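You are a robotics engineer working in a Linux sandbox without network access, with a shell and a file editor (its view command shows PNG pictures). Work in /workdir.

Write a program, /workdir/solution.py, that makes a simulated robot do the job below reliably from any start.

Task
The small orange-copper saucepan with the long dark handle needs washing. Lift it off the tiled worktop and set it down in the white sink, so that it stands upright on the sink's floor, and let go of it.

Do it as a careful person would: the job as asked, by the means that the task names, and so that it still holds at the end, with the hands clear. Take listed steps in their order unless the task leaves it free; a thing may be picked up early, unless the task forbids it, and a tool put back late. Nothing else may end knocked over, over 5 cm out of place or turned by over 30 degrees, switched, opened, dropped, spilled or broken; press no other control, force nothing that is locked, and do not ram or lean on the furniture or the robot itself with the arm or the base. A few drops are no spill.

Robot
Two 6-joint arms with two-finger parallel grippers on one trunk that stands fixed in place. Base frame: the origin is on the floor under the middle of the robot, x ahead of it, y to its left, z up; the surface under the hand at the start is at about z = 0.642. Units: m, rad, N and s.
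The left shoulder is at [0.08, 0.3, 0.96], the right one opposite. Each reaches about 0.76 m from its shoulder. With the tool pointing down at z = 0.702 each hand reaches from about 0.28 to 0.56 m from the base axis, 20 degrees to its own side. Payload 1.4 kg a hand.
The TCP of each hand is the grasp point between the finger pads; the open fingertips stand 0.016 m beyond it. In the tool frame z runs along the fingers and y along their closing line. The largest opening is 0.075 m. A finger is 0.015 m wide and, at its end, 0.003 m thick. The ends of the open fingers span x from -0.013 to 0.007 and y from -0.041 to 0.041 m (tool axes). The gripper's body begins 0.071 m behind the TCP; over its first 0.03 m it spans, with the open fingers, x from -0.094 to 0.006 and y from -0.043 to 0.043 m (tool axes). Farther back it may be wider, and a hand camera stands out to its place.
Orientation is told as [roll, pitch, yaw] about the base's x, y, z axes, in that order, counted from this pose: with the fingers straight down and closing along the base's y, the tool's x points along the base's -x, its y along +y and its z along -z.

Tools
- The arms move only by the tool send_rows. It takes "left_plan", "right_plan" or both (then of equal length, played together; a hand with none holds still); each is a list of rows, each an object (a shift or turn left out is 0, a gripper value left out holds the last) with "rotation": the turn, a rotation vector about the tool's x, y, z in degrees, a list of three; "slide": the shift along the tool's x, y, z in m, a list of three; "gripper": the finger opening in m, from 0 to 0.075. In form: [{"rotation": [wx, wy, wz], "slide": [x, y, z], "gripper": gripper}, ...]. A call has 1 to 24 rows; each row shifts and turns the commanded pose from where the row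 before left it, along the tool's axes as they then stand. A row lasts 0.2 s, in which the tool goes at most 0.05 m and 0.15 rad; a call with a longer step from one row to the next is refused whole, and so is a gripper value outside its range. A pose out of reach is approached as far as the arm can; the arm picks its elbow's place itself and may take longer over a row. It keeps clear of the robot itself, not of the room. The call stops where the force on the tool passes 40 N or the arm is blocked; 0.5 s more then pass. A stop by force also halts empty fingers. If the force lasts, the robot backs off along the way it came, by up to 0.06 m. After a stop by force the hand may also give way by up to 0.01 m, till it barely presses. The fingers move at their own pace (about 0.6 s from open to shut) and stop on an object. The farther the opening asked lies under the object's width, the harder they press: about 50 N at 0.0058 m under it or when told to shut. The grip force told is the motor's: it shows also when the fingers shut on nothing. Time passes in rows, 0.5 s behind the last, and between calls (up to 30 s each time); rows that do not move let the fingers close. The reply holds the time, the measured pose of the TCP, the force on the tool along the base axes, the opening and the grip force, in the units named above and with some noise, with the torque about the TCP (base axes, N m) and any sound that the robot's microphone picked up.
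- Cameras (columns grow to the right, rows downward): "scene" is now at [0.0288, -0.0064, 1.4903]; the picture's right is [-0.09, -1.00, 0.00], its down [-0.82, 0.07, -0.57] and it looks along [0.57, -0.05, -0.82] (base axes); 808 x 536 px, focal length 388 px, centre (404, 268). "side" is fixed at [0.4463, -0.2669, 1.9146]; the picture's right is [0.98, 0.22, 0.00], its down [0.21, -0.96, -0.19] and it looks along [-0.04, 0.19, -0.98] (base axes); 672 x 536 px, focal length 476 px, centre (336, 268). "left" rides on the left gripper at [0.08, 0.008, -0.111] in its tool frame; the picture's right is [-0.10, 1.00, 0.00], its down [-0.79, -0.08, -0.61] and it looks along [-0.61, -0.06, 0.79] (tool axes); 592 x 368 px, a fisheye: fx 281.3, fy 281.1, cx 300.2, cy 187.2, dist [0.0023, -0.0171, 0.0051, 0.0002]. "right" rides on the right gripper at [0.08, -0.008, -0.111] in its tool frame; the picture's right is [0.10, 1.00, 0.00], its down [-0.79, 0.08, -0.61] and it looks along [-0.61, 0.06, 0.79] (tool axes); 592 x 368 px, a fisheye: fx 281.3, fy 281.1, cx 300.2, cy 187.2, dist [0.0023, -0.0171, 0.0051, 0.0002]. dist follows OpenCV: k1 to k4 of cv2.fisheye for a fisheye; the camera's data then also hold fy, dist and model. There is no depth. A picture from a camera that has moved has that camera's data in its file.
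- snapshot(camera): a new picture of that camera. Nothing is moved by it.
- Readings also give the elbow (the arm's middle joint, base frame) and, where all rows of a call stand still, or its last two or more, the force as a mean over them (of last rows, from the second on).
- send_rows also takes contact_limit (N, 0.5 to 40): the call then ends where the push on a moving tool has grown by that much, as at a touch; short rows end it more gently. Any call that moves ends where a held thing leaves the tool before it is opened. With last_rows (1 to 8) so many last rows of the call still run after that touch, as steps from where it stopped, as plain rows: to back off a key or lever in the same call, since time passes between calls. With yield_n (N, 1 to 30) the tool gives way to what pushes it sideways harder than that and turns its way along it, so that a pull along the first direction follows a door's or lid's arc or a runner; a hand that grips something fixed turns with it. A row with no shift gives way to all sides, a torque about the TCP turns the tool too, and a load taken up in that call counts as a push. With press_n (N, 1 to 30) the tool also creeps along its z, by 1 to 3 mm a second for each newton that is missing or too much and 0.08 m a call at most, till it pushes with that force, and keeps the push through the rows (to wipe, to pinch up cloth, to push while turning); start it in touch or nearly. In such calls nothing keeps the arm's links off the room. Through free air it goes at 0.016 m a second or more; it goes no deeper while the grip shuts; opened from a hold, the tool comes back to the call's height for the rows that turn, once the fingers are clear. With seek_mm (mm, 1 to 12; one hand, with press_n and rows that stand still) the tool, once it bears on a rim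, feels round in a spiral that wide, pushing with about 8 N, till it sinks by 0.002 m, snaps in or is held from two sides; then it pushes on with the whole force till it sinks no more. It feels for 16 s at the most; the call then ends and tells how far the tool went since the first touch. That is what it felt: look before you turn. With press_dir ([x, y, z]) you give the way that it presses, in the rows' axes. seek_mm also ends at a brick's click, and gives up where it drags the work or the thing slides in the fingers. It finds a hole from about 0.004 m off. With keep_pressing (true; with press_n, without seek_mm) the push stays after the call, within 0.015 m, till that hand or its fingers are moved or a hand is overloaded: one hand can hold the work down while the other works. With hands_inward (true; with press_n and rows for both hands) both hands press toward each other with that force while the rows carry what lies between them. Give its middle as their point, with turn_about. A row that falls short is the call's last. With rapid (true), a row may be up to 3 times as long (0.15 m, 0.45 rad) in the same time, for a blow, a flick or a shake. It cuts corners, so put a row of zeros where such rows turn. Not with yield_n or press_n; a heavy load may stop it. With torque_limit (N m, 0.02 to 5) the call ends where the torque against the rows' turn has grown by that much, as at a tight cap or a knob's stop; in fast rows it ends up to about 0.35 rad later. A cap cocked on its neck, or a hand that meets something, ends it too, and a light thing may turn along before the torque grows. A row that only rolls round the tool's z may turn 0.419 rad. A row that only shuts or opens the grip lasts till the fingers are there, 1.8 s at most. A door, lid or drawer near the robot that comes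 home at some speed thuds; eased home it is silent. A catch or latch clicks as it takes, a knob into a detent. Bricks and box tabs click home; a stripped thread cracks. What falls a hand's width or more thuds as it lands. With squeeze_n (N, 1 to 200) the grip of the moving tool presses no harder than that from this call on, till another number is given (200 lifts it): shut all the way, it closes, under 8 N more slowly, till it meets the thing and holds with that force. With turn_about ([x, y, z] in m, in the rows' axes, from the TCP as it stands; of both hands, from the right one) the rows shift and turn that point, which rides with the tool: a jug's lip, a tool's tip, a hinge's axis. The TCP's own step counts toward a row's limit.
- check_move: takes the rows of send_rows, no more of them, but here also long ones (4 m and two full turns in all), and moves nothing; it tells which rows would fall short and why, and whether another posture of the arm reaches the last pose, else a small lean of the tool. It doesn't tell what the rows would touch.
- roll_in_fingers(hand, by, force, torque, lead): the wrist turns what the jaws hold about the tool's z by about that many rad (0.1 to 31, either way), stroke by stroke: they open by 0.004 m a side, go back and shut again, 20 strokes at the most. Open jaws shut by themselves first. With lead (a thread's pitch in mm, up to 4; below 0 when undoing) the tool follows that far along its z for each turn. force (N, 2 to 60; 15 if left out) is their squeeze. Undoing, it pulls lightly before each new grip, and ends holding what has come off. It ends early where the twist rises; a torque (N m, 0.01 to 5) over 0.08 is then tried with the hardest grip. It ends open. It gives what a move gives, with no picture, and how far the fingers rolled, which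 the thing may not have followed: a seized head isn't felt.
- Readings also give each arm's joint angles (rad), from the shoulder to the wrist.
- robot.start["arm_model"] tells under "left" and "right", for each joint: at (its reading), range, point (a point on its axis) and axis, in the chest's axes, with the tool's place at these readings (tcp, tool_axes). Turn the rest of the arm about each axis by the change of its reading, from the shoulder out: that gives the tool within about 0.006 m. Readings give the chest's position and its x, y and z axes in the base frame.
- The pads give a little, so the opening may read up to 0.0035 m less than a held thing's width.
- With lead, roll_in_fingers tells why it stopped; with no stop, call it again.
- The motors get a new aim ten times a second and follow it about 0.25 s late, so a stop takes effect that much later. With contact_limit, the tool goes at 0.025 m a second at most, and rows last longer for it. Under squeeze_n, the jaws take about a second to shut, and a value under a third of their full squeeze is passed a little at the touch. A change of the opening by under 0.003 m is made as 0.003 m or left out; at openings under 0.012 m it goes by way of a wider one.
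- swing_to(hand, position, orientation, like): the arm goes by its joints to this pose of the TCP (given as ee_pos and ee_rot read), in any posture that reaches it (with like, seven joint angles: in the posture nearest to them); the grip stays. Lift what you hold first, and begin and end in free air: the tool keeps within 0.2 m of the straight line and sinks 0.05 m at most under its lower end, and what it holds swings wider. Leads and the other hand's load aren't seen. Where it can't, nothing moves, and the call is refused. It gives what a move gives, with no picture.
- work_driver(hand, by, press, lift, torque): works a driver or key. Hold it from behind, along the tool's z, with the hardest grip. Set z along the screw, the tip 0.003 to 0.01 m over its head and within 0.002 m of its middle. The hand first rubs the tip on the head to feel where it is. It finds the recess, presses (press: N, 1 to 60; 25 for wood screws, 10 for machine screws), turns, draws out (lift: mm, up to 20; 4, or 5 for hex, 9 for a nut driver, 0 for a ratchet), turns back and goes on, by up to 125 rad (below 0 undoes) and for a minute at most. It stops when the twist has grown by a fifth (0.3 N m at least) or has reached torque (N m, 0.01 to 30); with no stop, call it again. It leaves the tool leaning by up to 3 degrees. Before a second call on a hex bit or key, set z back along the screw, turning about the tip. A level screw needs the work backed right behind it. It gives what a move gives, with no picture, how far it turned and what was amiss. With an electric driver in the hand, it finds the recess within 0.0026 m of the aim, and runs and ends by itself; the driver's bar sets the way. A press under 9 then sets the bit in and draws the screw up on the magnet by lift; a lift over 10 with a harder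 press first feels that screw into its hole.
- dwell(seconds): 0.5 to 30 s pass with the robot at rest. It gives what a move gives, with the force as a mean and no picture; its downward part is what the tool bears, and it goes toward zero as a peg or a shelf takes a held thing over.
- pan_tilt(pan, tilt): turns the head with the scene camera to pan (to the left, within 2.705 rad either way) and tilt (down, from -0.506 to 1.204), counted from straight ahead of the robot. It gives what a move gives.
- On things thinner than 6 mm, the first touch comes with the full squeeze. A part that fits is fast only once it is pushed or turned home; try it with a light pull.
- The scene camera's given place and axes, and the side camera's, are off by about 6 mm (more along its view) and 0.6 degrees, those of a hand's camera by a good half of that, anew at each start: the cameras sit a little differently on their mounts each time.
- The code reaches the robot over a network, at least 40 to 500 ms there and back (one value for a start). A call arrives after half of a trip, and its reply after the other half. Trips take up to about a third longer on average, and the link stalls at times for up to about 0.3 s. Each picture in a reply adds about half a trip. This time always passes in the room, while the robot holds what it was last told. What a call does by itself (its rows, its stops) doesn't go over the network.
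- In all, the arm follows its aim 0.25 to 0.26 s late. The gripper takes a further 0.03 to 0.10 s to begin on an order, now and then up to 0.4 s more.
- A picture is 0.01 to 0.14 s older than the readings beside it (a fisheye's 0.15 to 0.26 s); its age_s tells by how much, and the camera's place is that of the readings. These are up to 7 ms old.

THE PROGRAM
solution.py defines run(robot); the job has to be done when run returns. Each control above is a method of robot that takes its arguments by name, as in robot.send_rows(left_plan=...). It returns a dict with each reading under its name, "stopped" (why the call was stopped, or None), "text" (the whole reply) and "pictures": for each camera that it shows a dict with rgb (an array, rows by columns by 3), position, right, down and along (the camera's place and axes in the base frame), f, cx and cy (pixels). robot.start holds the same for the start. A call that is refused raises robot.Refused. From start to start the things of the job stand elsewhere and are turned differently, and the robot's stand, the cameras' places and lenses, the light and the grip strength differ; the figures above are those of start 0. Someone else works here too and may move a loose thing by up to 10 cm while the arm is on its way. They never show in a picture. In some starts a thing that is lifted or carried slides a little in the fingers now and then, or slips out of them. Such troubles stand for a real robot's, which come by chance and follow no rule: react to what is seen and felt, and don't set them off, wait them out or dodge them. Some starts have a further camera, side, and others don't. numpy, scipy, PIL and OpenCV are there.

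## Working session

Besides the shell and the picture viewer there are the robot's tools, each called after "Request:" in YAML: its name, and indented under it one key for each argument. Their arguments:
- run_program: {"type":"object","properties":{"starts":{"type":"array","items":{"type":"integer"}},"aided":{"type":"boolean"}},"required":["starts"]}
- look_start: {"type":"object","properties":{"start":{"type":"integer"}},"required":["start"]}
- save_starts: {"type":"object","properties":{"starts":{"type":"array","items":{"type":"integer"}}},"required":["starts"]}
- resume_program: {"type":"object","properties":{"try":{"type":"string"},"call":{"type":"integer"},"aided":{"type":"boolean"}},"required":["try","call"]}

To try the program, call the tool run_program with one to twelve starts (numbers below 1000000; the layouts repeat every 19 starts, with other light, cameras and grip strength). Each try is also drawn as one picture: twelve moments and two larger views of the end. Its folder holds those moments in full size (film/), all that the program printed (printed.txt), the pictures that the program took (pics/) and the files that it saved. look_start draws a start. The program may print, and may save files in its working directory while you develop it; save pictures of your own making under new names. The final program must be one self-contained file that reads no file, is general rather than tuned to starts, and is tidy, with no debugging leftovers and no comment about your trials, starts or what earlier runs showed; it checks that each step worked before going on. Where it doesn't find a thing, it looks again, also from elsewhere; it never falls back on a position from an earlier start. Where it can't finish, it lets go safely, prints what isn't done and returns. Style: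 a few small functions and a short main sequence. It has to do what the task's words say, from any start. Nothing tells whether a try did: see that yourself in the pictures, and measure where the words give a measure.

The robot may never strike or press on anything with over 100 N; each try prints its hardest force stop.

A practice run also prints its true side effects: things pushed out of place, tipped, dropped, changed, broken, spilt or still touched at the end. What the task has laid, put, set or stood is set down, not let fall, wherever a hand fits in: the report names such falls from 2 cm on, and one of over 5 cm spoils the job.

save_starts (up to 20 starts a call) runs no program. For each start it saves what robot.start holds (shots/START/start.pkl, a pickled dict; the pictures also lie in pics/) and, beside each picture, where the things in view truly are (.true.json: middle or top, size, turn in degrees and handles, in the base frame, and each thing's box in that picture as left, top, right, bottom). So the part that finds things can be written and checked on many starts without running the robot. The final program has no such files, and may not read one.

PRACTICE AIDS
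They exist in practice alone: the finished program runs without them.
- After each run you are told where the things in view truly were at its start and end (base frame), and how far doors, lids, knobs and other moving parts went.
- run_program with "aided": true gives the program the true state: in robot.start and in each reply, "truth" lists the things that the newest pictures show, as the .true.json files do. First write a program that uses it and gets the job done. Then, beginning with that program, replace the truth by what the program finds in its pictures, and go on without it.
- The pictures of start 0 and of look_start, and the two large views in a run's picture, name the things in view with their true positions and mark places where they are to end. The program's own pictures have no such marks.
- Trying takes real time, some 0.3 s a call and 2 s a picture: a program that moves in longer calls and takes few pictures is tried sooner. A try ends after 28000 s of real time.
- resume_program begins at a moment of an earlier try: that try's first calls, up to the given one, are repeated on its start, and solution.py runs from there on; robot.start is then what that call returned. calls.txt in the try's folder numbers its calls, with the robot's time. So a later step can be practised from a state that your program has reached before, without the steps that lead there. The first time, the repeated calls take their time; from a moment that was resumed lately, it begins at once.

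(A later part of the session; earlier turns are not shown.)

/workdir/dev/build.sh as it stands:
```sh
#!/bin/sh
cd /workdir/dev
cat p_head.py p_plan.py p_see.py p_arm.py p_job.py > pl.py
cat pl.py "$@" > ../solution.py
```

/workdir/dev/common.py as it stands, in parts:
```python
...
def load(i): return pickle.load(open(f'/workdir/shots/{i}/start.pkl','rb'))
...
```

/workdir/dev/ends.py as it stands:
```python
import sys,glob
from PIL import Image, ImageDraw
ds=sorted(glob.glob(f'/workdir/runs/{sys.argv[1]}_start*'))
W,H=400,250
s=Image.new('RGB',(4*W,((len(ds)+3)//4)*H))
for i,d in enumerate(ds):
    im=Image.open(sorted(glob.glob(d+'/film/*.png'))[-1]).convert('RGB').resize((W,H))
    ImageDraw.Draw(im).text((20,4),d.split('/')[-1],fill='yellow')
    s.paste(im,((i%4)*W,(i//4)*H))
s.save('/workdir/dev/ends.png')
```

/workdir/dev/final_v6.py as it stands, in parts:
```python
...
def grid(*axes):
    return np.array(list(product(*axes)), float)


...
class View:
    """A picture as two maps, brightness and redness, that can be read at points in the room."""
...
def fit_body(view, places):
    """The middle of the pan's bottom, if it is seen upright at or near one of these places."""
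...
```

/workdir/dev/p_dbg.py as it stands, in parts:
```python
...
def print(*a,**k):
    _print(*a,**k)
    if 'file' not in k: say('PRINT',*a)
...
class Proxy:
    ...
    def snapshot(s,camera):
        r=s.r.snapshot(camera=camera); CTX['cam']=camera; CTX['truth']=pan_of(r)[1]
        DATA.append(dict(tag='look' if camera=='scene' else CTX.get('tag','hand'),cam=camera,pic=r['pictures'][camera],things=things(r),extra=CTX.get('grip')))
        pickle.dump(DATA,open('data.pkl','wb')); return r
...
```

View /workdir/dev/ends.png

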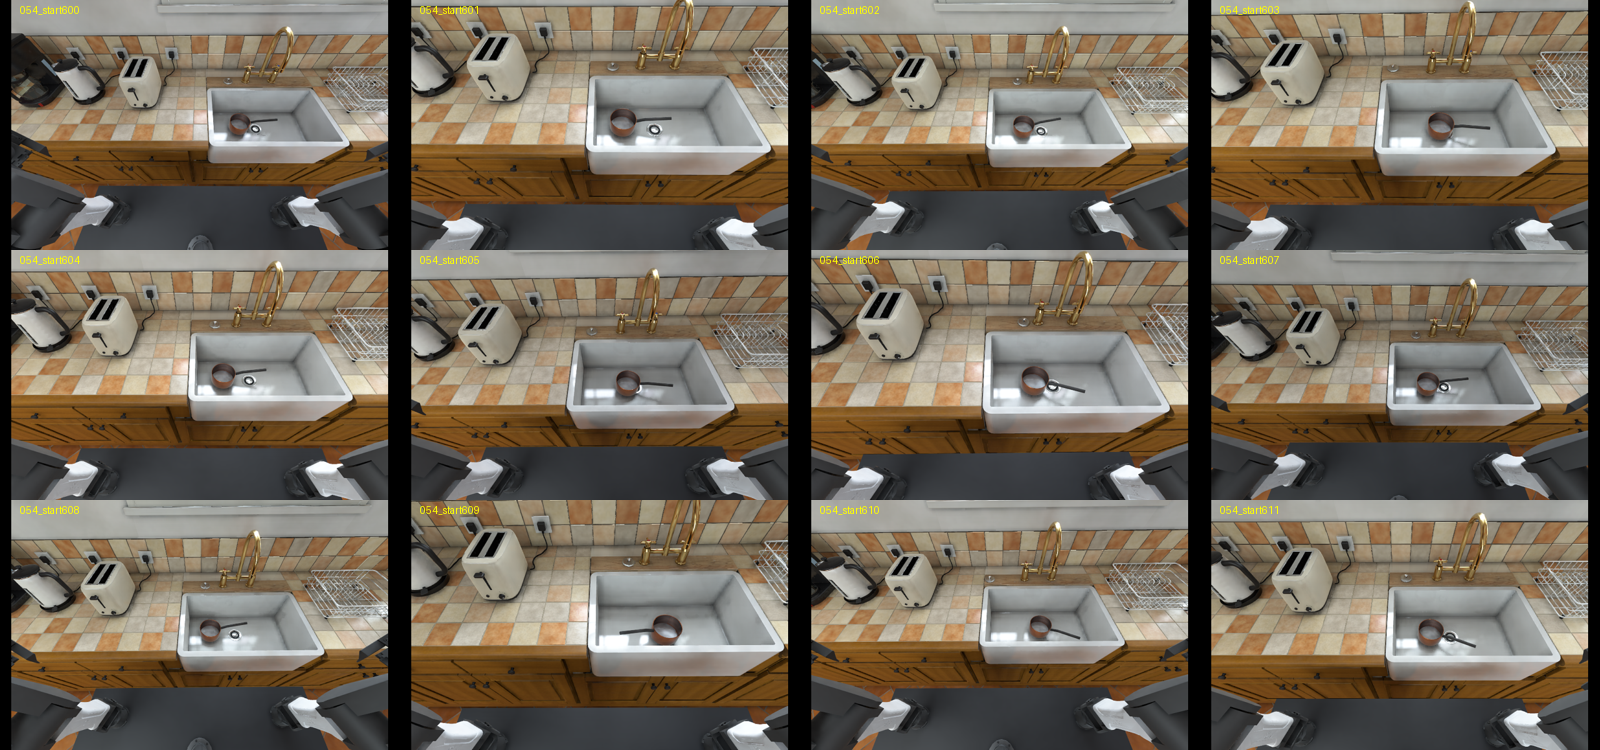

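View /workdir/runs/054_start603/film.png

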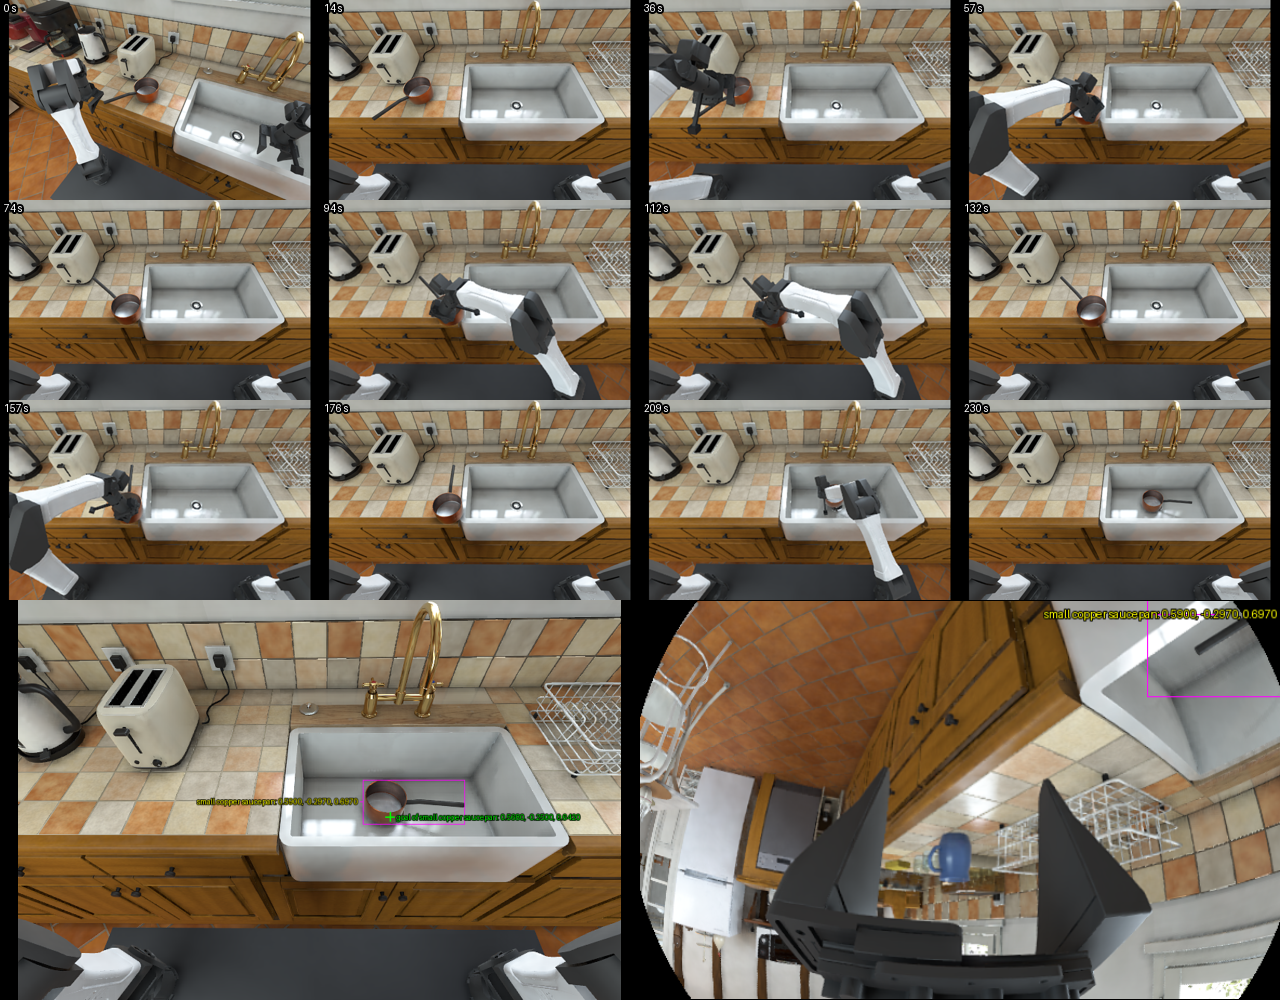

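Request:
run_program:
  starts: [612,613,614,615,616,617,618,622,624,632,635,654]

```text
start 612: the program ran to its end; ended at 151 s after 76 calls; force stops 0; side effects: none; picture: runs/055_start612/film.png
truly, at the start (base frame, m): small copper saucepan middle [0.503, 0.062, 0.915], turned -77.0 degrees; kitchen sink inside top [0.568, -0.4, 0.642], turned -90.0 degrees; toaster browning dial middle [0.592, 0.32, 0.898], turned to 100.0 degrees (shut 0.0, open 250.0); odds and ends drawer middle [0.523, 0.289, 0.68], slid to 0.0 (shut 0.0, open 0.328); toaster lever middle [0.701, 0.35, 0.986], slid to -0.0 (shut 0.0, open 0.076); toaster middle [0.732, 0.35, 0.955], turned -90.0 degrees; kettle switch middle [0.623, 0.663, 0.898], turned to 0.0 degrees (shut 0.0, open 14.0)
truly, at the end (base frame, m): small copper saucepan middle [0.573, -0.363, 0.697], turned -95.0 degrees; kitchen sink inside top [0.568, -0.4, 0.642], turned -90.0 degrees
truly, parts that move: toaster browning dial turns from 0 (shut) to 250 (open) degrees: 100 at the start, 100 to 100 on the way, 100 at the end; odds and ends drawer slides from 0 (shut) to 328 (open) mm: 0 at the start, 0 to 0 on the way, 0 at the end; toaster lever slides from 0 (shut) to 76 (open) mm: -0 at the start, -0 to -0 on the way, -0 at the end; kettle switch turns from 0 (shut) to 14 (open) degrees: 0 at the start, 0 to 0 on the way, 0 at the end; second tap spout turns from 0 (shut) to 60 (open) degrees: 0 at the start, 0 to 0 on the way, 0 at the end; toaster cancel button slides from 0 (shut) to 2 (open) mm: -0 at the start, -0 to -0 on the way, -0 at the end; second hot tap turns from 0 (shut) to 85 (open) degrees: 0 at the start, 0 to 0 on the way, 0 at the end; sink cupboard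 left door turns from 0 (shut) to 100 (open) degrees: 0 at the start, 0 to 0 on the way, 0 at the end
Starting afresh: the pan is not where it was.
The saucepan stands upright in the sink.

start 613: the program ran to its end; ended at 130 s after 66 calls; force stops 0; side effects: none; picture: runs/055_start613/film.png
truly, at the start (base frame, m): small copper saucepan middle [0.422, 0.324, 0.915], turned 63.0 degrees; kitchen sink inside top [0.568, -0.25, 0.642], turned -90.0 degrees; toaster browning dial middle [0.592, 0.47, 0.898], turned to 100.0 degrees (shut 0.0, open 250.0); toaster cancel button middle [0.595, 0.53, 0.898], slid to -0.0 (shut 0.0, open 0.002); odds and ends drawer middle [0.523, 0.439, 0.68], slid to 0.0 (shut 0.0, open 0.328); toaster lever middle [0.701, 0.5, 0.986], slid to -0.0 (shut 0.0, open 0.076); toaster middle [0.732, 0.5, 0.955], turned -90.0 degrees; toaster cord middle [0.916, 0.376, 0.879]
truly, at the end (base frame, m): small copper saucepan middle [0.56, -0.199, 0.697], turned 122.0 degrees; kitchen sink inside top [0.568, -0.25, 0.642], turned -90.0 degrees
truly, parts that move: toaster browning dial turns from 0 (shut) to 250 (open) degrees: 100 at the start, 100 to 100 on the way, 100 at the end; toaster cancel button slides from 0 (shut) to 2 (open) mm: -0 at the start, -0 to -0 on the way, -0 at the end; odds and ends drawer slides from 0 (shut) to 328 (open) mm: 0 at the start, 0 to 0 on the way, 0 at the end; toaster lever slides from 0 (shut) to 76 (open) mm: -0 at the start, -0 to -0 on the way, -0 at the end; second tap spout turns from 0 (shut) to 60 (open) degrees: 0 at the start, 0 to 0 on the way, 0 at the end; second hot tap turns from 0 (shut) to 85 (open) degrees: 0 at the start, 0 to 0 on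 the way, 0 at the end; second cold tap turns from 0 (shut) to 85 (open) degrees: 0 at the start, 0 to 0 on the way, 0 at the end; sink cupboard left door turns from 0 (shut) to 100 (open) degrees: 0 at the start, 0 to 0 on the way, 0 at the end
The saucepan stands upright in the sink.

start 614: the program ran to its end; ended at 123 s after 55 calls; force stops 0; side effects: milk pan was dropped, not set down; picture: runs/055_start614/film.png
truly, at the start (base frame, m): small copper saucepan middle [0.378, 0.168, 0.915], turned -113.0 degrees; kitchen sink inside top [0.518, -0.3, 0.642], turned -90.0 degrees; toaster browning dial middle [0.542, 0.42, 0.898], turned to 100.0 degrees (shut 0.0, open 250.0); toaster cancel button middle [0.545, 0.48, 0.898], slid to -0.0 (shut 0.0, open 0.002); odds and ends drawer middle [0.473, 0.389, 0.68], slid to 0.0 (shut 0.0, open 0.328); toaster lever middle [0.651, 0.45, 0.986], slid to -0.0 (shut 0.0, open 0.076); toaster middle [0.682, 0.45, 0.955], turned -90.0 degrees; toaster cord middle [0.866, 0.326, 0.879]; second tap spout middle [0.717, -0.3, 1.142], turned to 0.0 degrees (shut 0.0, open 60.0); second hot tap middle [0.795, -0.21, 0.976], turned to 0.0 degrees (shut 0.0, open 85.0); second cold tap middle [0.795, -0.39, 0.976], turned to 0.0 degrees (shut 0.0, open 85.0); plug middle [0.792, -0.139, 0.885], turned -90.0 degrees
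truly, at the end (base frame, m): small copper saucepan middle [0.529, -0.098, 0.697], turned 167.0 degrees; kitchen sink inside top [0.518, -0.3, 0.642], turned -90.0 degrees; toaster cancel button middle [0.545, 0.48, 0.898], slid to -0.0 (shut 0.0, open 0.002); toaster browning dial middle [0.542, 0.42, 0.898], turned to 100.0 degrees (shut 0.0, open 250.0)
truly, parts that move: toaster browning dial turns from 0 (shut) to 250 (open) degrees: 100 at the start, 100 to 100 on the way, 100 at the end; toaster cancel button slides from 0 (shut) to 2 (open) mm: -0 at the start, -0 to -0 on the way, -0 at the end; odds and ends drawer slides from 0 (shut) to 328 (open) mm: 0 at the start, 0 to 0 on the way, 0 at the end; toaster lever slides from 0 (shut) to 76 (open) mm: -0 at the start, -0 to -0 on the way, -0 at the end; second tap spout turns from 0 (shut) to 60 (open) degrees: 0 at the start, 0 to 0 on the way, 0 at the end; second hot tap turns from 0 (shut) to 85 (open) degrees: 0 at the start, 0 to 0 on the way, 0 at the end; second cold tap turns from 0 (shut) to 85 (open) degrees: 0 at the start, 0 to 0 on the way, 0 at the end
Starting afresh: stopped in row 9 (right hand): the held thing left the tool; the commanded pose is now the measured one.
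Not done: the saucepan was not set down in the sink (it slipped in, and stands upright there).

start 615: the program ran to its end; ended at 98 s after 38 calls; force stops 0; side effects: none; picture: runs/055_start615/film.png
truly, at the start (base frame, m): small copper saucepan middle [0.548, 0.159, 0.915], turned -27.0 degrees; kitchen sink inside top [0.518, -0.35, 0.642], turned -90.0 degrees; toaster browning dial middle [0.542, 0.37, 0.898], turned to 100.0 degrees (shut 0.0, open 250.0); odds and ends drawer middle [0.473, 0.339, 0.68], slid to 0.0 (shut 0.0, open 0.328); toaster cancel button middle [0.545, 0.43, 0.898], slid to -0.0 (shut 0.0, open 0.002); toaster lever middle [0.651, 0.4, 0.986], slid to -0.0 (shut 0.0, open 0.076); toaster middle [0.682, 0.4, 0.955], turned -90.0 degrees; second hot tap middle [0.795, -0.26, 0.976], turned to 0.0 degrees (shut 0.0, open 85.0); second tap spout middle [0.717, -0.35, 1.142], turned to 0.0 degrees (shut 0.0, open 60.0); second cold tap middle [0.795, -0.44, 0.976], turned to 0.0 degrees (shut 0.0, open 85.0); plug middle [0.792, -0.096, 0.885], turned -90.0 degrees
truly, at the end (base frame, m): small copper saucepan middle [0.513, -0.289, 0.697], turned -125.0 degrees; kitchen sink inside top [0.518, -0.35, 0.642], turned -90.0 degrees; toaster cancel button middle [0.545, 0.43, 0.898], slid to -0.0 (shut 0.0, open 0.002); toaster browning dial middle [0.542, 0.37, 0.898], turned to 100.0 degrees (shut 0.0, open 250.0)
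truly, parts that move: toaster browning dial turns from 0 (shut) to 250 (open) degrees: 100 at the start, 100 to 100 on the way, 100 at the end; odds and ends drawer slides from 0 (shut) to 328 (open) mm: 0 at the start, 0 to 0 on the way, 0 at the end; toaster cancel button slides from 0 (shut) to 2 (open) mm: -0 at the start, -0 to -0 on the way, -0 at the end; toaster lever slides from 0 (shut) to 76 (open) mm: -0 at the start, -0 to -0 on the way, -0 at the end; second hot tap turns from 0 (shut) to 85 (open) degrees: 0 at the start, 0 to 0 on the way, 0 at the end; second tap spout turns from 0 (shut) to 60 (open) degrees: 0 at the start, 0 to 0 on the way, 0 at the end; second cold tap turns from 0 (shut) to 85 (open) degrees: 0 at the start, 0 to 0 on the way, 0 at the end; sink cupboard left door turns from 0 (shut) to 100 (open) degrees: 0 at the start, 0 to 0 on the way, 0 at the end
The saucepan stands upright in the sink.

start 616: the program ran to its end; ended at 206 s after 94 calls; force stops 0; side effects: none; picture: runs/055_start616/film.png
truly, at the start (base frame, m): small copper saucepan middle [0.446, 0.359, 0.915], turned 157.0 degrees; kitchen sink inside top [0.568, -0.2, 0.642], turned -90.0 degrees; toaster browning dial middle [0.592, 0.52, 0.898], turned to 100.0 degrees (shut 0.0, open 250.0); odds and ends drawer middle [0.523, 0.489, 0.68], slid to 0.0 (shut 0.0, open 0.328); toaster lever middle [0.701, 0.55, 0.986], slid to -0.0 (shut 0.0, open 0.076)
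truly, at the end (base frame, m): small copper saucepan middle [0.558, -0.135, 0.697], turned 125.0 degrees; kitchen sink inside top [0.568, -0.2, 0.642], turned -90.0 degrees; toaster browning dial middle [0.592, 0.52, 0.898], turned to 100.0 degrees (shut 0.0, open 250.0); toaster cancel button middle [0.595, 0.58, 0.898], slid to -0.0 (shut 0.0, open 0.002)
truly, parts that move: toaster browning dial turns from 0 (shut) to 250 (open) degrees: 100 at the start, 100 to 100 on the way, 100 at the end; odds and ends drawer slides from 0 (shut) to 328 (open) mm: 0 at the start, 0 to 0 on the way, 0 at the end; toaster lever slides from 0 (shut) to 76 (open) mm: -0 at the start, -0 to -0 on the way, -0 at the end; second tap spout turns from 0 (shut) to 60 (open) degrees: 0 at the start, 0 to 0 on the way, 0 at the end; second cold tap turns from 0 (shut) to 85 (open) degrees: 0 at the start, 0 to 0 on the way, 0 at the end; toaster cancel button slides from 0 (shut) to 2 (open) mm: -0 at the start, -0 to -0 on the way, -0 at the end; second hot tap turns from 0 (shut) to 85 (open) degrees: 0 at the start, 0 to 0 on the way, 0 at the end; sink cupboard left door turns from 0 (shut) to 100 (open) degrees: 0 at the start, 0 to 0 on the way, 0 at the end
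Starting afresh: the pan is not where it was.
Starting afresh: the pan slid in the fingers.
The saucepan stands upright in the sink.

start 617: the program ran to its end; ended at 135 s after 62 calls; force stops 0; side effects: none; picture: runs/055_start617/film.png
truly, at the start (base frame, m): small copper saucepan middle [0.398, 0.359, 0.915], turned -115.0 degrees; kitchen sink inside top [0.518, -0.25, 0.642], turned -90.0 degrees; toaster cancel button middle [0.545, 0.53, 0.898], slid to -0.0 (shut 0.0, open 0.002); toaster browning dial middle [0.542, 0.47, 0.898], turned to 100.0 degrees (shut 0.0, open 250.0); odds and ends drawer middle [0.473, 0.439, 0.68], slid to 0.0 (shut 0.0, open 0.328); kettle switch middle [0.573, 0.813, 0.898], turned to 0.0 degrees (shut 0.0, open 14.0); second cold tap middle [0.795, -0.34, 0.976], turned to 0.0 degrees (shut 0.0, open 85.0); toaster lever middle [0.651, 0.5, 0.986], slid to -0.0 (shut 0.0, open 0.076); second tap spout middle [0.717, -0.25, 1.142], turned to 0.0 degrees (shut 0.0, open 60.0); tea towel drawer middle [0.473, 0.886, 0.68], slid to -0.0 (shut 0.0, open 0.328); second hot tap middle [0.795, -0.16, 0.976], turned to 0.0 degrees (shut 0.0, open 85.0); toaster middle [0.682, 0.5, 0.955], turned -90.0 degrees
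truly, at the end (base frame, m): small copper saucepan middle [0.507, -0.266, 0.697], turned -105.0 degrees; kitchen sink inside top [0.518, -0.25, 0.642], turned -90.0 degrees; toaster cancel button middle [0.545, 0.53, 0.898], slid to -0.0 (shut 0.0, open 0.002); toaster browning dial middle [0.542, 0.47, 0.898], turned to 100.0 degrees (shut 0.0, open 250.0)
truly, parts that move: toaster cancel button slides from 0 (shut) to 2 (open) mm: -0 at the start, -0 to -0 on the way, -0 at the end; toaster browning dial turns from 0 (shut) to 250 (open) degrees: 100 at the start, 100 to 100 on the way, 100 at the end; odds and ends drawer slides from 0 (shut) to 328 (open) mm: 0 at the start, 0 to 0 on the way, 0 at the end; kettle switch turns from 0 (shut) to 14 (open) degrees: 0 at the start, 0 to 0 on the way, 0 at the end; second cold tap turns from 0 (shut) to 85 (open) degrees: 0 at the start, 0 to 0 on the way, 0 at the end; toaster lever slides from 0 (shut) to 76 (open) mm: -0 at the start, -0 to -0 on the way, -0 at the end; second tap spout turns from 0 (shut) to 60 (open) degrees: 0 at the start, 0 to 0 on the way, 0 at the end; tea towel drawer slides from 0 (shut) to 328 (open) mm: -0 at the start, -0 to -0 on the way, -0 at the end
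The saucepan stands upright in the sink.

start 618: the program ran to its end; ended at 148 s after 65 calls; force stops 0; side effects: none; picture: runs/055_start618/film.png
truly, at the start (base frame, m): small copper saucepan middle [0.488, 0.219, 0.915], turned -87.0 degrees; kitchen sink inside top [0.518, -0.25, 0.642], turned -90.0 degrees; toaster browning dial middle [0.542, 0.47, 0.898], turned to 100.0 degrees (shut 0.0, open 250.0); odds and ends drawer middle [0.473, 0.439, 0.68], slid to 0.0 (shut 0.0, open 0.328); toaster cancel button middle [0.545, 0.53, 0.898], slid to -0.0 (shut 0.0, open 0.002); second cold tap middle [0.795, -0.34, 0.976], turned to 0.0 degrees (shut 0.0, open 85.0); toaster lever middle [0.651, 0.5, 0.986], slid to -0.0 (shut 0.0, open 0.076); second tap spout middle [0.717, -0.25, 1.142], turned to 0.0 degrees (shut 0.0, open 60.0); toaster middle [0.682, 0.5, 0.955], turned -90.0 degrees; second hot tap middle [0.795, -0.16, 0.976], turned to 0.0 degrees (shut 0.0, open 85.0); plug middle [0.792, -0.092, 0.885], turned -90.0 degrees
truly, at the end (base frame, m): small copper saucepan middle [0.527, -0.239, 0.697], turned -107.0 degrees; kitchen sink inside top [0.518, -0.25, 0.642], turned -90.0 degrees; toaster cancel button middle [0.545, 0.53, 0.898], slid to -0.0 (shut 0.0, open 0.002); toaster browning dial middle [0.542, 0.47, 0.898], turned to 100.0 degrees (shut 0.0, open 250.0)
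truly, parts that move: toaster browning dial turns from 0 (shut) to 250 (open) degrees: 100 at the start, 100 to 100 on the way, 100 at the end; odds and ends drawer slides from 0 (shut) to 328 (open) mm: 0 at the start, 0 to 0 on the way, 0 at the end; toaster cancel button slides from 0 (shut) to 2 (open) mm: -0 at the start, -0 to -0 on the way, -0 at the end; second cold tap turns from 0 (shut) to 85 (open) degrees: 0 at the start, 0 to 0 on the way, 0 at the end; toaster lever slides from 0 (shut) to 76 (open) mm: -0 at the start, -0 to -0 on the way, -0 at the end; second tap spout turns from 0 (shut) to 60 (open) degrees: 0 at the start, 0 to 0 on the way, 0 at the end; second hot tap turns from 0 (shut) to 85 (open) degrees: 0 at the start, 0 to 0 on the way, 0 at the end; kettle switch turns from 0 (shut) to 14 (open) degrees: 0 at the start, 0 to 0 on the way, 0 at the end
The saucepan stands upright in the sink.

start 622: the program ran to its end; ended at 130 s after 64 calls; force stops 0; side effects: none; picture: runs/055_start622/film.png
truly, at the start (base frame, m): small copper saucepan middle [0.448, 0.374, 0.915], turned 150.0 degrees; kitchen sink inside top [0.568, -0.25, 0.642], turned -90.0 degrees; toaster browning dial middle [0.592, 0.47, 0.898], turned to 100.0 degrees (shut 0.0, open 250.0); odds and ends drawer middle [0.523, 0.439, 0.68], slid to 0.0 (shut 0.0, open 0.328); kettle switch middle [0.623, 0.813, 0.898], turned to 0.0 degrees (shut 0.0, open 14.0); toaster lever middle [0.701, 0.5, 0.986], slid to -0.0 (shut 0.0, open 0.076)
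truly, at the end (base frame, m): small copper saucepan middle [0.557, -0.193, 0.697], turned 107.0 degrees; kitchen sink inside top [0.568, -0.25, 0.642], turned -90.0 degrees
truly, parts that move: toaster browning dial turns from 0 (shut) to 250 (open) degrees: 100 at the start, 100 to 100 on the way, 100 at the end; odds and ends drawer slides from 0 (shut) to 328 (open) mm: 0 at the start, 0 to 0 on the way, 0 at the end; kettle switch turns from 0 (shut) to 14 (open) degrees: 0 at the start, 0 to 0 on the way, 0 at the end; toaster lever slides from 0 (shut) to 76 (open) mm: -0 at the start, -0 to -0 on the way, -0 at the end; second tap spout turns from 0 (shut) to 60 (open) degrees: 0 at the start, 0 to 0 on the way, 0 at the end; toaster cancel button slides from 0 (shut) to 2 (open) mm: -0 at the start, -0 to -0 on the way, -0 at the end; second hot tap turns from 0 (shut) to 85 (open) degrees: 0 at the start, 0 to 0 on the way, 0 at the end; second cold tap turns from 0 (shut) to 85 (open) degrees: 0 at the start, 0 to 0 on the way, 0 at the end
The saucepan stands upright in the sink.

start 624: the program ran to its end; ended at 134 s after 68 calls; force stops 0; side effects: none; picture: runs/055_start624/film.png
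truly, at the start (base frame, m): small copper saucepan middle [0.546, 0.284, 0.915], turned -124.0 degrees; kitchen sink inside top [0.518, -0.2, 0.642], turned -90.0 degrees; toaster browning dial middle [0.542, 0.52, 0.898], turned to 100.0 degrees (shut 0.0, open 250.0); odds and ends drawer middle [0.473, 0.489, 0.68], slid to 0.0 (shut 0.0, open 0.328); toaster lever middle [0.651, 0.55, 0.986], slid to -0.0 (shut 0.0, open 0.076); second cold tap middle [0.795, -0.29, 0.976], turned to 0.0 degrees (shut 0.0, open 85.0); toaster middle [0.682, 0.55, 0.955], turned -90.0 degrees; kettle switch middle [0.573, 0.863, 0.898], turned to 0.0 degrees (shut 0.0, open 14.0); second tap spout middle [0.717, -0.2, 1.142], turned to 0.0 degrees (shut 0.0, open 60.0)
truly, at the end (base frame, m): small copper saucepan middle [0.551, -0.222, 0.697], turned -103.0 degrees; kitchen sink inside top [0.518, -0.2, 0.642], turned -90.0 degrees; toaster browning dial middle [0.542, 0.52, 0.898], turned to 100.0 degrees (shut 0.0, open 250.0)
truly, parts that move: toaster browning dial turns from 0 (shut) to 250 (open) degrees: 100 at the start, 100 to 100 on the way, 100 at the end; odds and ends drawer slides from 0 (shut) to 328 (open) mm: 0 at the start, 0 to 0 on the way, 0 at the end; toaster lever slides from 0 (shut) to 76 (open) mm: -0 at the start, -0 to -0 on the way, -0 at the end; second cold tap turns from 0 (shut) to 85 (open) degrees: 0 at the start, 0 to 0 on the way, 0 at the end; kettle switch turns from 0 (shut) to 14 (open) degrees: 0 at the start, 0 to 0 on the way, 0 at the end; second tap spout turns from 0 (shut) to 60 (open) degrees: 0 at the start, 0 to 0 on the way, 0 at the end; second hot tap turns from 0 (shut) to 85 (open) degrees: 0 at the start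, 0 to 0 on the way, 0 at the end
The saucepan stands upright in the sink.

start 632: the program ran to its end; ended at 139 s after 65 calls; force stops 0; side effects: none; picture: runs/055_start632/film.png
truly, at the start (base frame, m): small copper saucepan middle [0.422, 0.324, 0.915], turned 63.0 degrees; kitchen sink inside top [0.568, -0.25, 0.642], turned -90.0 degrees; toaster browning dial middle [0.592, 0.47, 0.898], turned to 100.0 degrees (shut 0.0, open 250.0); toaster cancel button middle [0.595, 0.53, 0.898], slid to -0.0 (shut 0.0, open 0.002); odds and ends drawer middle [0.523, 0.439, 0.68], slid to 0.0 (shut 0.0, open 0.328); toaster lever middle [0.701, 0.5, 0.986], slid to -0.0 (shut 0.0, open 0.076); toaster middle [0.732, 0.5, 0.955], turned -90.0 degrees; toaster cord middle [0.916, 0.376, 0.879]
truly, at the end (base frame, m): small copper saucepan middle [0.54, -0.25, 0.697], turned 124.0 degrees; kitchen sink inside top [0.568, -0.25, 0.642], turned -90.0 degrees
truly, parts that move: toaster browning dial turns from 0 (shut) to 250 (open) degrees: 100 at the start, 100 to 100 on the way, 100 at the end; toaster cancel button slides from 0 (shut) to 2 (open) mm: -0 at the start, -0 to -0 on the way, -0 at the end; odds and ends drawer slides from 0 (shut) to 328 (open) mm: 0 at the start, 0 to 0 on the way, 0 at the end; toaster lever slides from 0 (shut) to 76 (open) mm: -0 at the start, -0 to -0 on the way, -0 at the end; second tap spout turns from 0 (shut) to 60 (open) degrees: 0 at the start, 0 to 0 on the way, 0 at the end; second cold tap turns from 0 (shut) to 85 (open) degrees: 0 at the start, 0 to 0 on the way, 0 at the end; second hot tap turns from 0 (shut) to 85 (open) degrees: 0 at the start, 0 to 0 on the way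, 0 at the end; sink cupboard right door turns from 0 (shut) to 100 (open) degrees: 0 at the start, 0 to 0 on the way, 0 at the end
The saucepan stands upright in the sink.

start 635: the program ran to its end; ended at 122 s after 64 calls; force stops 0; side effects: none; picture: runs/055_start635/film.png
truly, at the start (base frame, m): small copper saucepan middle [0.447, 0.36, 0.915], turned 157.0 degrees; kitchen sink inside top [0.568, -0.2, 0.642], turned -90.0 degrees; toaster browning dial middle [0.592, 0.52, 0.898], turned to 100.0 degrees (shut 0.0, open 250.0); odds and ends drawer middle [0.523, 0.489, 0.68], slid to 0.0 (shut 0.0, open 0.328); toaster lever middle [0.701, 0.55, 0.986], slid to -0.0 (shut 0.0, open 0.076); kettle switch middle [0.623, 0.863, 0.898], turned to 0.0 degrees (shut 0.0, open 14.0)
truly, at the end (base frame, m): small copper saucepan middle [0.565, -0.118, 0.697], turned 115.0 degrees; kitchen sink inside top [0.568, -0.2, 0.642], turned -90.0 degrees; toaster browning dial middle [0.592, 0.52, 0.898], turned to 100.0 degrees (shut 0.0, open 250.0); toaster cancel button middle [0.595, 0.58, 0.898], slid to -0.0 (shut 0.0, open 0.002)
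truly, parts that move: toaster browning dial turns from 0 (shut) to 250 (open) degrees: 100 at the start, 100 to 100 on the way, 100 at the end; odds and ends drawer slides from 0 (shut) to 328 (open) mm: 0 at the start, 0 to 0 on the way, 0 at the end; toaster lever slides from 0 (shut) to 76 (open) mm: -0 at the start, -0 to -0 on the way, -0 at the end; kettle switch turns from 0 (shut) to 14 (open) degrees: 0 at the start, 0 to 0 on the way, 0 at the end; second tap spout turns from 0 (shut) to 60 (open) degrees: 0 at the start, 0 to 0 on the way, 0 at the end; second cold tap turns from 0 (shut) to 85 (open) degrees: 0 at the start, 0 to 0 on the way, 0 at the end; toaster cancel button slides from 0 (shut) to 2 (open) mm: -0 at the start, -0 to -0 on the way, -0 at the end; second hot tap turns from 0 (shut) to 85 (open) degrees: 0 at the start, 0 to 0 on the way, 0 at the end
The saucepan stands upright in the sink.

start 654: the program ran to its end; ended at 236 s after 100 calls; force stops 1, the hardest at 40 N; side effects: none; picture: runs/055_start654/film.png
truly, at the start (base frame, m): small copper saucepan middle [0.451, 0.357, 0.915], turned 160.0 degrees; kitchen sink inside top [0.568, -0.2, 0.642], turned -90.0 degrees; toaster browning dial middle [0.592, 0.52, 0.898], turned to 100.0 degrees (shut 0.0, open 250.0); odds and ends drawer middle [0.523, 0.489, 0.68], slid to 0.0 (shut 0.0, open 0.328); toaster lever middle [0.701, 0.55, 0.986], slid to -0.0 (shut 0.0, open 0.076); kettle switch middle [0.623, 0.863, 0.898], turned to 0.0 degrees (shut 0.0, open 14.0)
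truly, at the end (base frame, m): small copper saucepan middle [0.59, -0.118, 0.697], turned -100.0 degrees; kitchen sink inside top [0.568, -0.2, 0.642], turned -90.0 degrees; toaster browning dial middle [0.592, 0.52, 0.898], turned to 100.0 degrees (shut 0.0, open 250.0); toaster cancel button middle [0.595, 0.58, 0.898], slid to -0.0 (shut 0.0, open 0.002)
truly, parts that move: toaster browning dial turns from 0 (shut) to 250 (open) degrees: 100 at the start, 100 to 100 on the way, 100 at the end; odds and ends drawer slides from 0 (shut) to 328 (open) mm: 0 at the start, 0 to 0 on the way, 0 at the end; toaster lever slides from 0 (shut) to 76 (open) mm: -0 at the start, -0 to -0 on the way, -0 at the end; kettle switch turns from 0 (shut) to 14 (open) degrees: 0 at the start, 0 to 0 on the way, 0 at the end; second tap spout turns from 0 (shut) to 60 (open) degrees: 0 at the start, 0 to 0 on the way, 0 at the end; second cold tap turns from 0 (shut) to 85 (open) degrees: 0 at the start, 0 to 0 on the way, 0 at the end; toaster cancel button slides from 0 (shut) to 2 (open) mm: -0 at the start, -0 to -0 on the way, -0 at the end; sink cupboard left door turns from 0 (shut) to 100 (open) degrees: 0 at the start, 0 to 0 on the way, 0 at the end
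Starting afresh: the pan slipped out.
Starting afresh: stopped in row 4 (right hand): the force on the tool passed its limit at 40 N (the readings are from after the stop); the commanded pose is now the measured one.
The saucepan stands upright in the sink.
```

```bash
cd /workdir; cmp solution.py dev/final_v6.py && echo same; python3 dev/ends.py 055; cat runs/055_start614/calls.txt | sed -n 28,56p | tr '\n' ';'; echo; ls runs/055_start614/pics | grep png | tr '\n' ' '; echo; cat runs/055_start654/calls.txt | tr '\n' ';' | sed 's/ s send_rows//g'; echo; ls runs/055_start654/pics | grep png | tr '\n' ' '
```

```text
same
28 67.6 s send_rows;29 69.1 s send_rows;30 71.0 s send_rows;31 72.0 s send_rows;32 77.5 s send_rows;33 79.5 s send_rows;34 80.8 s send_rows;35 82.1 s pan_tilt;36 82.3 s snapshot;37 89.7 s send_rows;38 92.2 s send_rows;39 92.5 s snapshot;40 94.5 s send_rows;41 94.8 s snapshot;42 98.4 s send_rows;43 98.7 s snapshot;44 101.3 s send_rows;45 103.0 s send_rows;46 104.2 s send_rows;47 105.9 s send_rows;48 107.8 s send_rows;49 108.1 s snapshot;50 112.1 s send_rows;51 117.7 s send_rows;52 118.8 s send_rows;53 121.0 s send_rows;54 122.2 s pan_tilt;55 122.4 s snapshot;
000_left.png 000_right.png 000_scene.png 000_side.png 010_scene.png 013_scene.png 017_left.png 019_left.png 022_left.png 028_left.png 045_scene.png 049_right.png 051_right.png 054_right.png 062_right.png 069_scene.png 
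1 1.8;2 5.1;3 6.6;4 8.7;5 12.8;6 14.3;7 15.8 s pan_tilt;8 16.2 s snapshot;9 29.8 s pan_tilt;10 30.2 s snapshot;11 37.0;12 40.3;13 40.7 s snapshot;14 43.1;15 43.5 s snapshot;16 47.1;17 47.5 s snapshot;18 50.5;19 52.4;20 53.7;21 55.6;22 57.2;23 57.6 s snapshot;24 64.2;25 65.9;26 67.0;27 68.1;28 69.8;29 71.1;30 73.0;31 75.2;32 76.3;33 82.1;34 83.4;35 84.9;36 86.3 s pan_tilt;37 86.7 s snapshot;38 96.4;39 99.3;40 99.7 s snapshot;41 102.4;42 102.8 s snapshot;43 106.9;44 107.3 s snapshot;45 110.6;46 112.5;47 113.8;48 115.8;49 117.7;50 119.8;51 125.5;52 128.2;53 129.7;54 131.2 s pan_tilt;55 131.6 s snapshot;56 141.0;57 143.9;58 144.3 s snapshot;59 147.0;60 147.4 s snapshot;61 151.7;62 152.1 s snapshot;63 155.2;64 156.7;65 158.8;66 159.9;67 165.8;68 168.6;69 170.1;70 171.5 s pan_tilt;71 171.9 s snapshot;72 179.9;73 182.8;74 183.2 s snapshot;75 185.7;76 186.1 s snapshot;77 190.2;78 190.6 s snapshot;79 193.9;80 195.9;81 197.2;82 199.1;83 201.0;84 203.1;85 203.5 s snapshot;86 209.2;87 211.5;88 212.6;89 213.7;90 214.8;91 216.5;92 217.8;93 220.0;94 222.1;95 225.2;96 230.9;97 232.4;98 233.9;99 235.3 s pan_tilt;100 235.7 s snapshot;
000_left.png 000_right.png 000_scene.png 000_side.png 010_scene.png 013_scene.png 017_left.png 020_left.png 022_left.png 030_left.png 048_scene.png 052_right.png 055_right.png 057_right.png 071_scene.png 075_right.png 077_right.png 080_right.png 091_scene.png 095_right.png 097_right.png 099_right.png 107_right.png 125_scene.png 
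```

View /workdir/runs/055_start614/film.png

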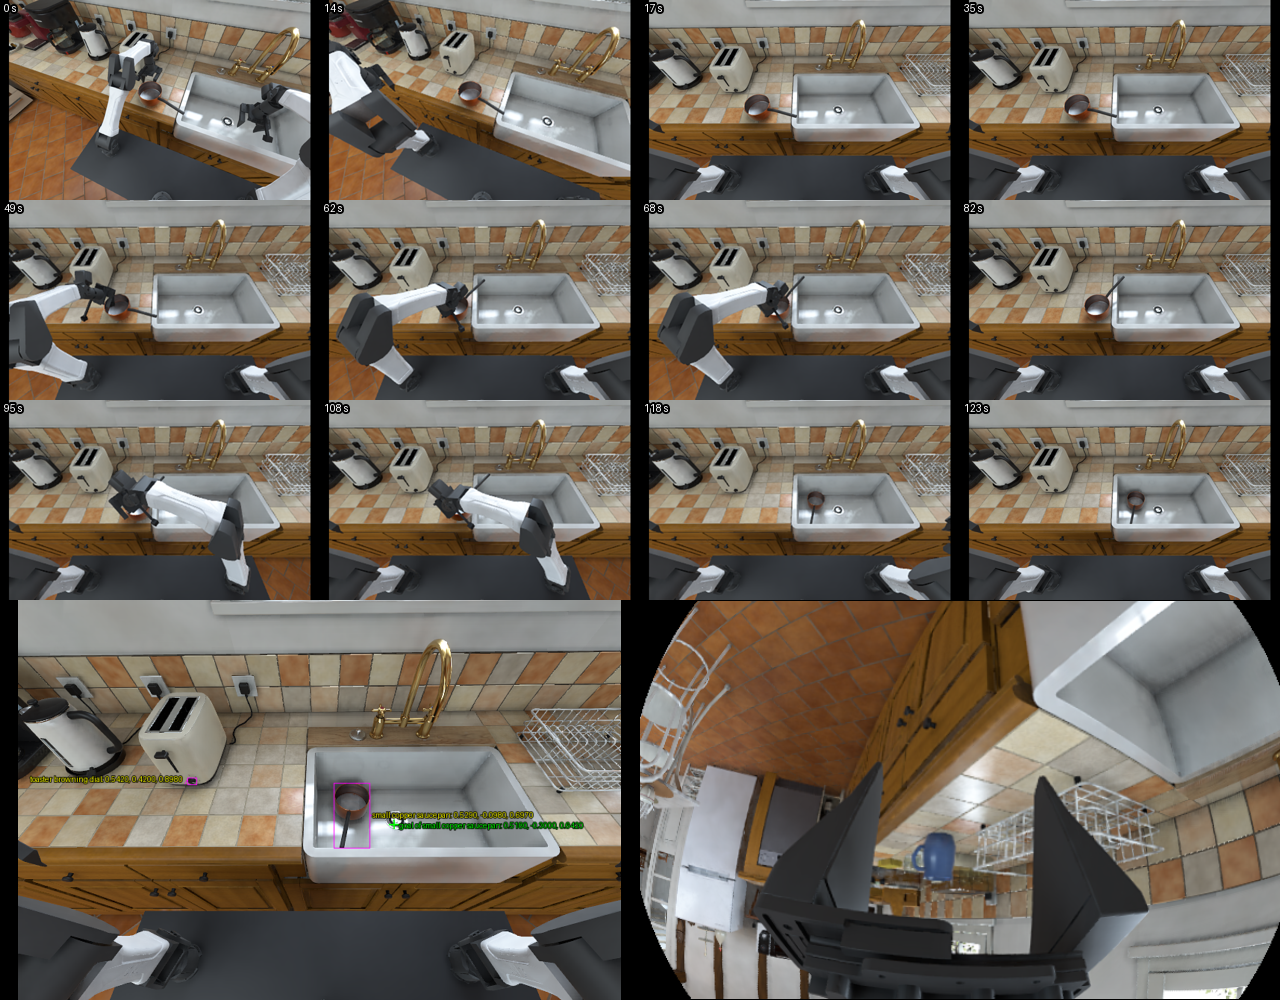

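View /workdir/runs/055_start654/film.png

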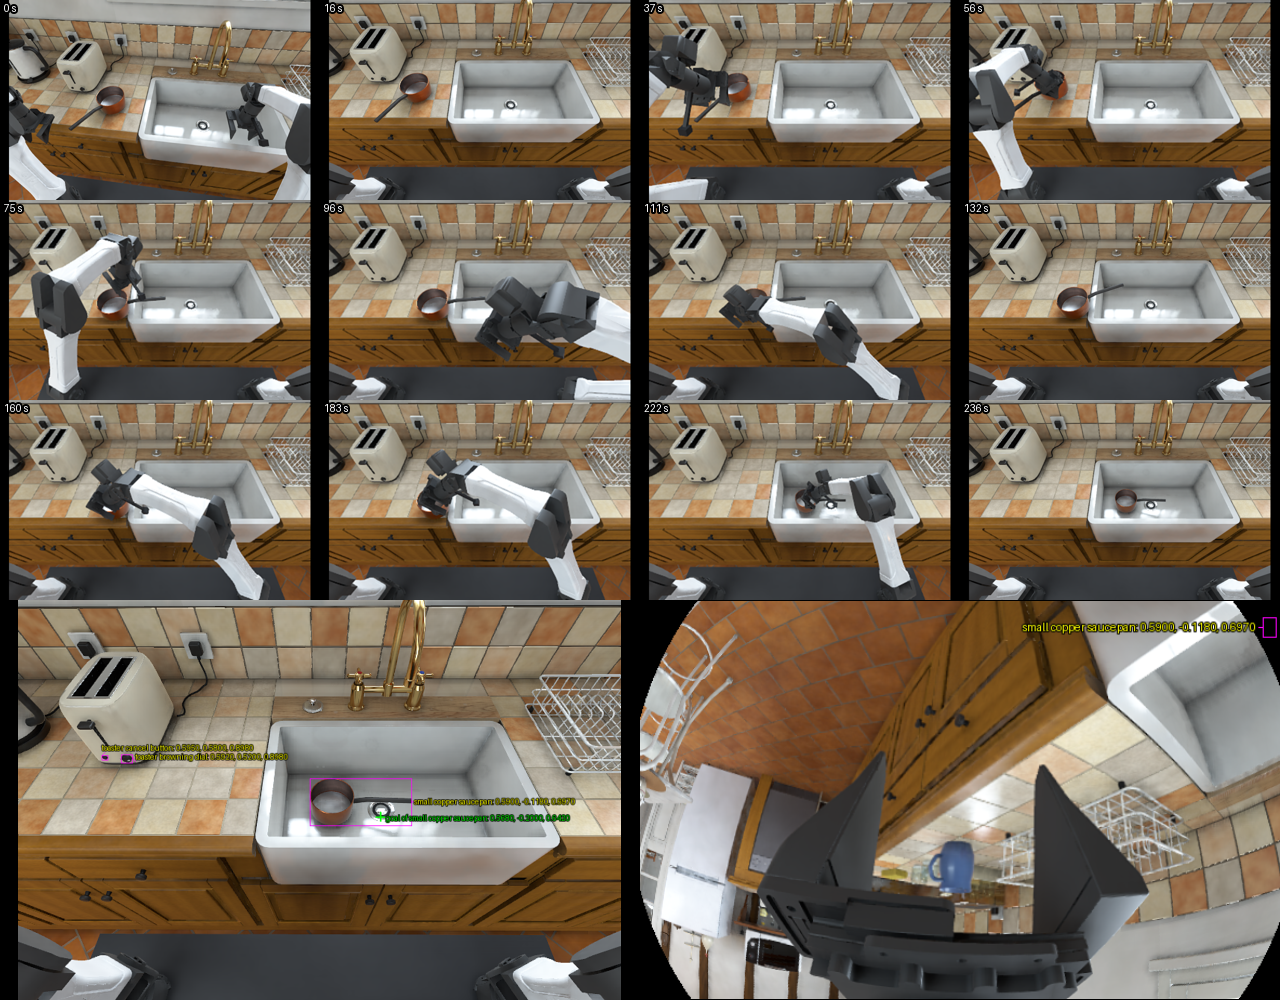

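View /workdir/dev/ends.png

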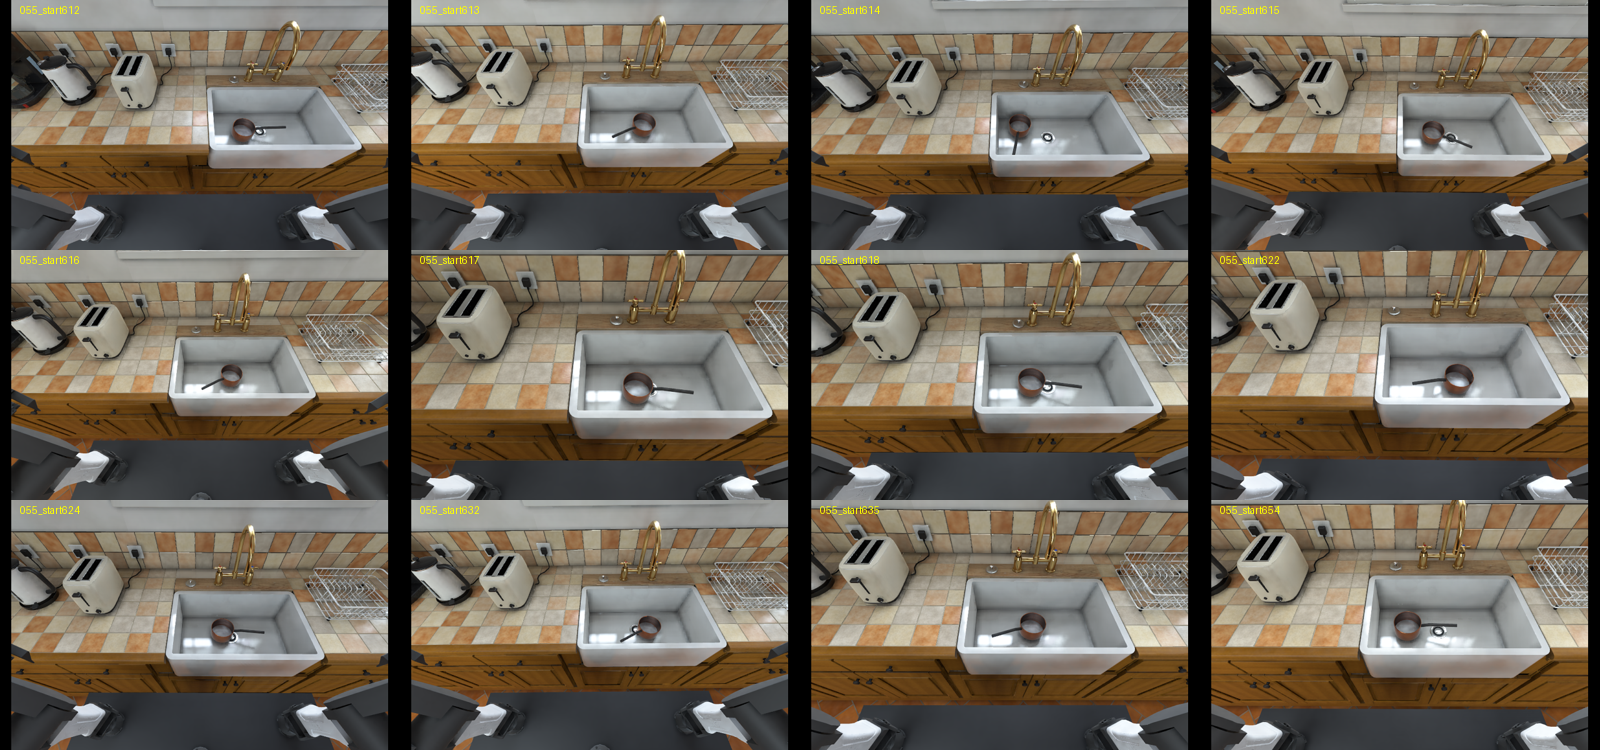

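```bash
cd /workdir/dev; cat > p_probe7.py <<'EOF'


def run(robot):
    keys = ("ee_pos", "ee_rot", "contact_force", "moment", "finger_gap", "gripper_force")
    r = robot.start
    print(r.get("stopped"), {k: np.round(r["right_" + k], 4).tolist() for k in keys})
    r = robot.snapshot(camera="right")
    print([t for t in r.get("truth", []) if "saucepan" in str(t)][:1])
EOF
./build.sh p_probe7.py; python3 - <<'EOF'
import json, numpy as np, sys
from PIL import Image
sys.path.insert(0,'/workdir/dev')
import final_v6 as S
def view(n):
    d=json.load(open(f'/workdir/runs/055_start654/pics/{n}.json'))
    d={k:(np.array(v) if isinstance(v,list) else v) for k,v in d.items()}
    d['rgb']=np.array(Image.open(f'/workdir/runs/055_start654/pics/{n}.png').convert('RGB'))
    return S.View(d)
body=np.array([0.43,0.21,0.86])
for n,l in (('075_right',0.05),('077_right',0.015),('080_right',0.025)):
    a=np.linspace(-l,l,9)
    v=view(n)
    body=S.fit_body(v, body+S.grid(a,a,a)); print(n, body, v.eye)
EOF
```

```text
075_right [0.43625    0.22437703 0.86240238] [0.3197 0.0494 1.0303]
077_right [0.43687581 0.22875773 0.85970719] [0.3239 0.0586 1.0321]
080_right [0.4293654  0.22125252 0.85439502] [0.341  0.1143 0.9451]
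```

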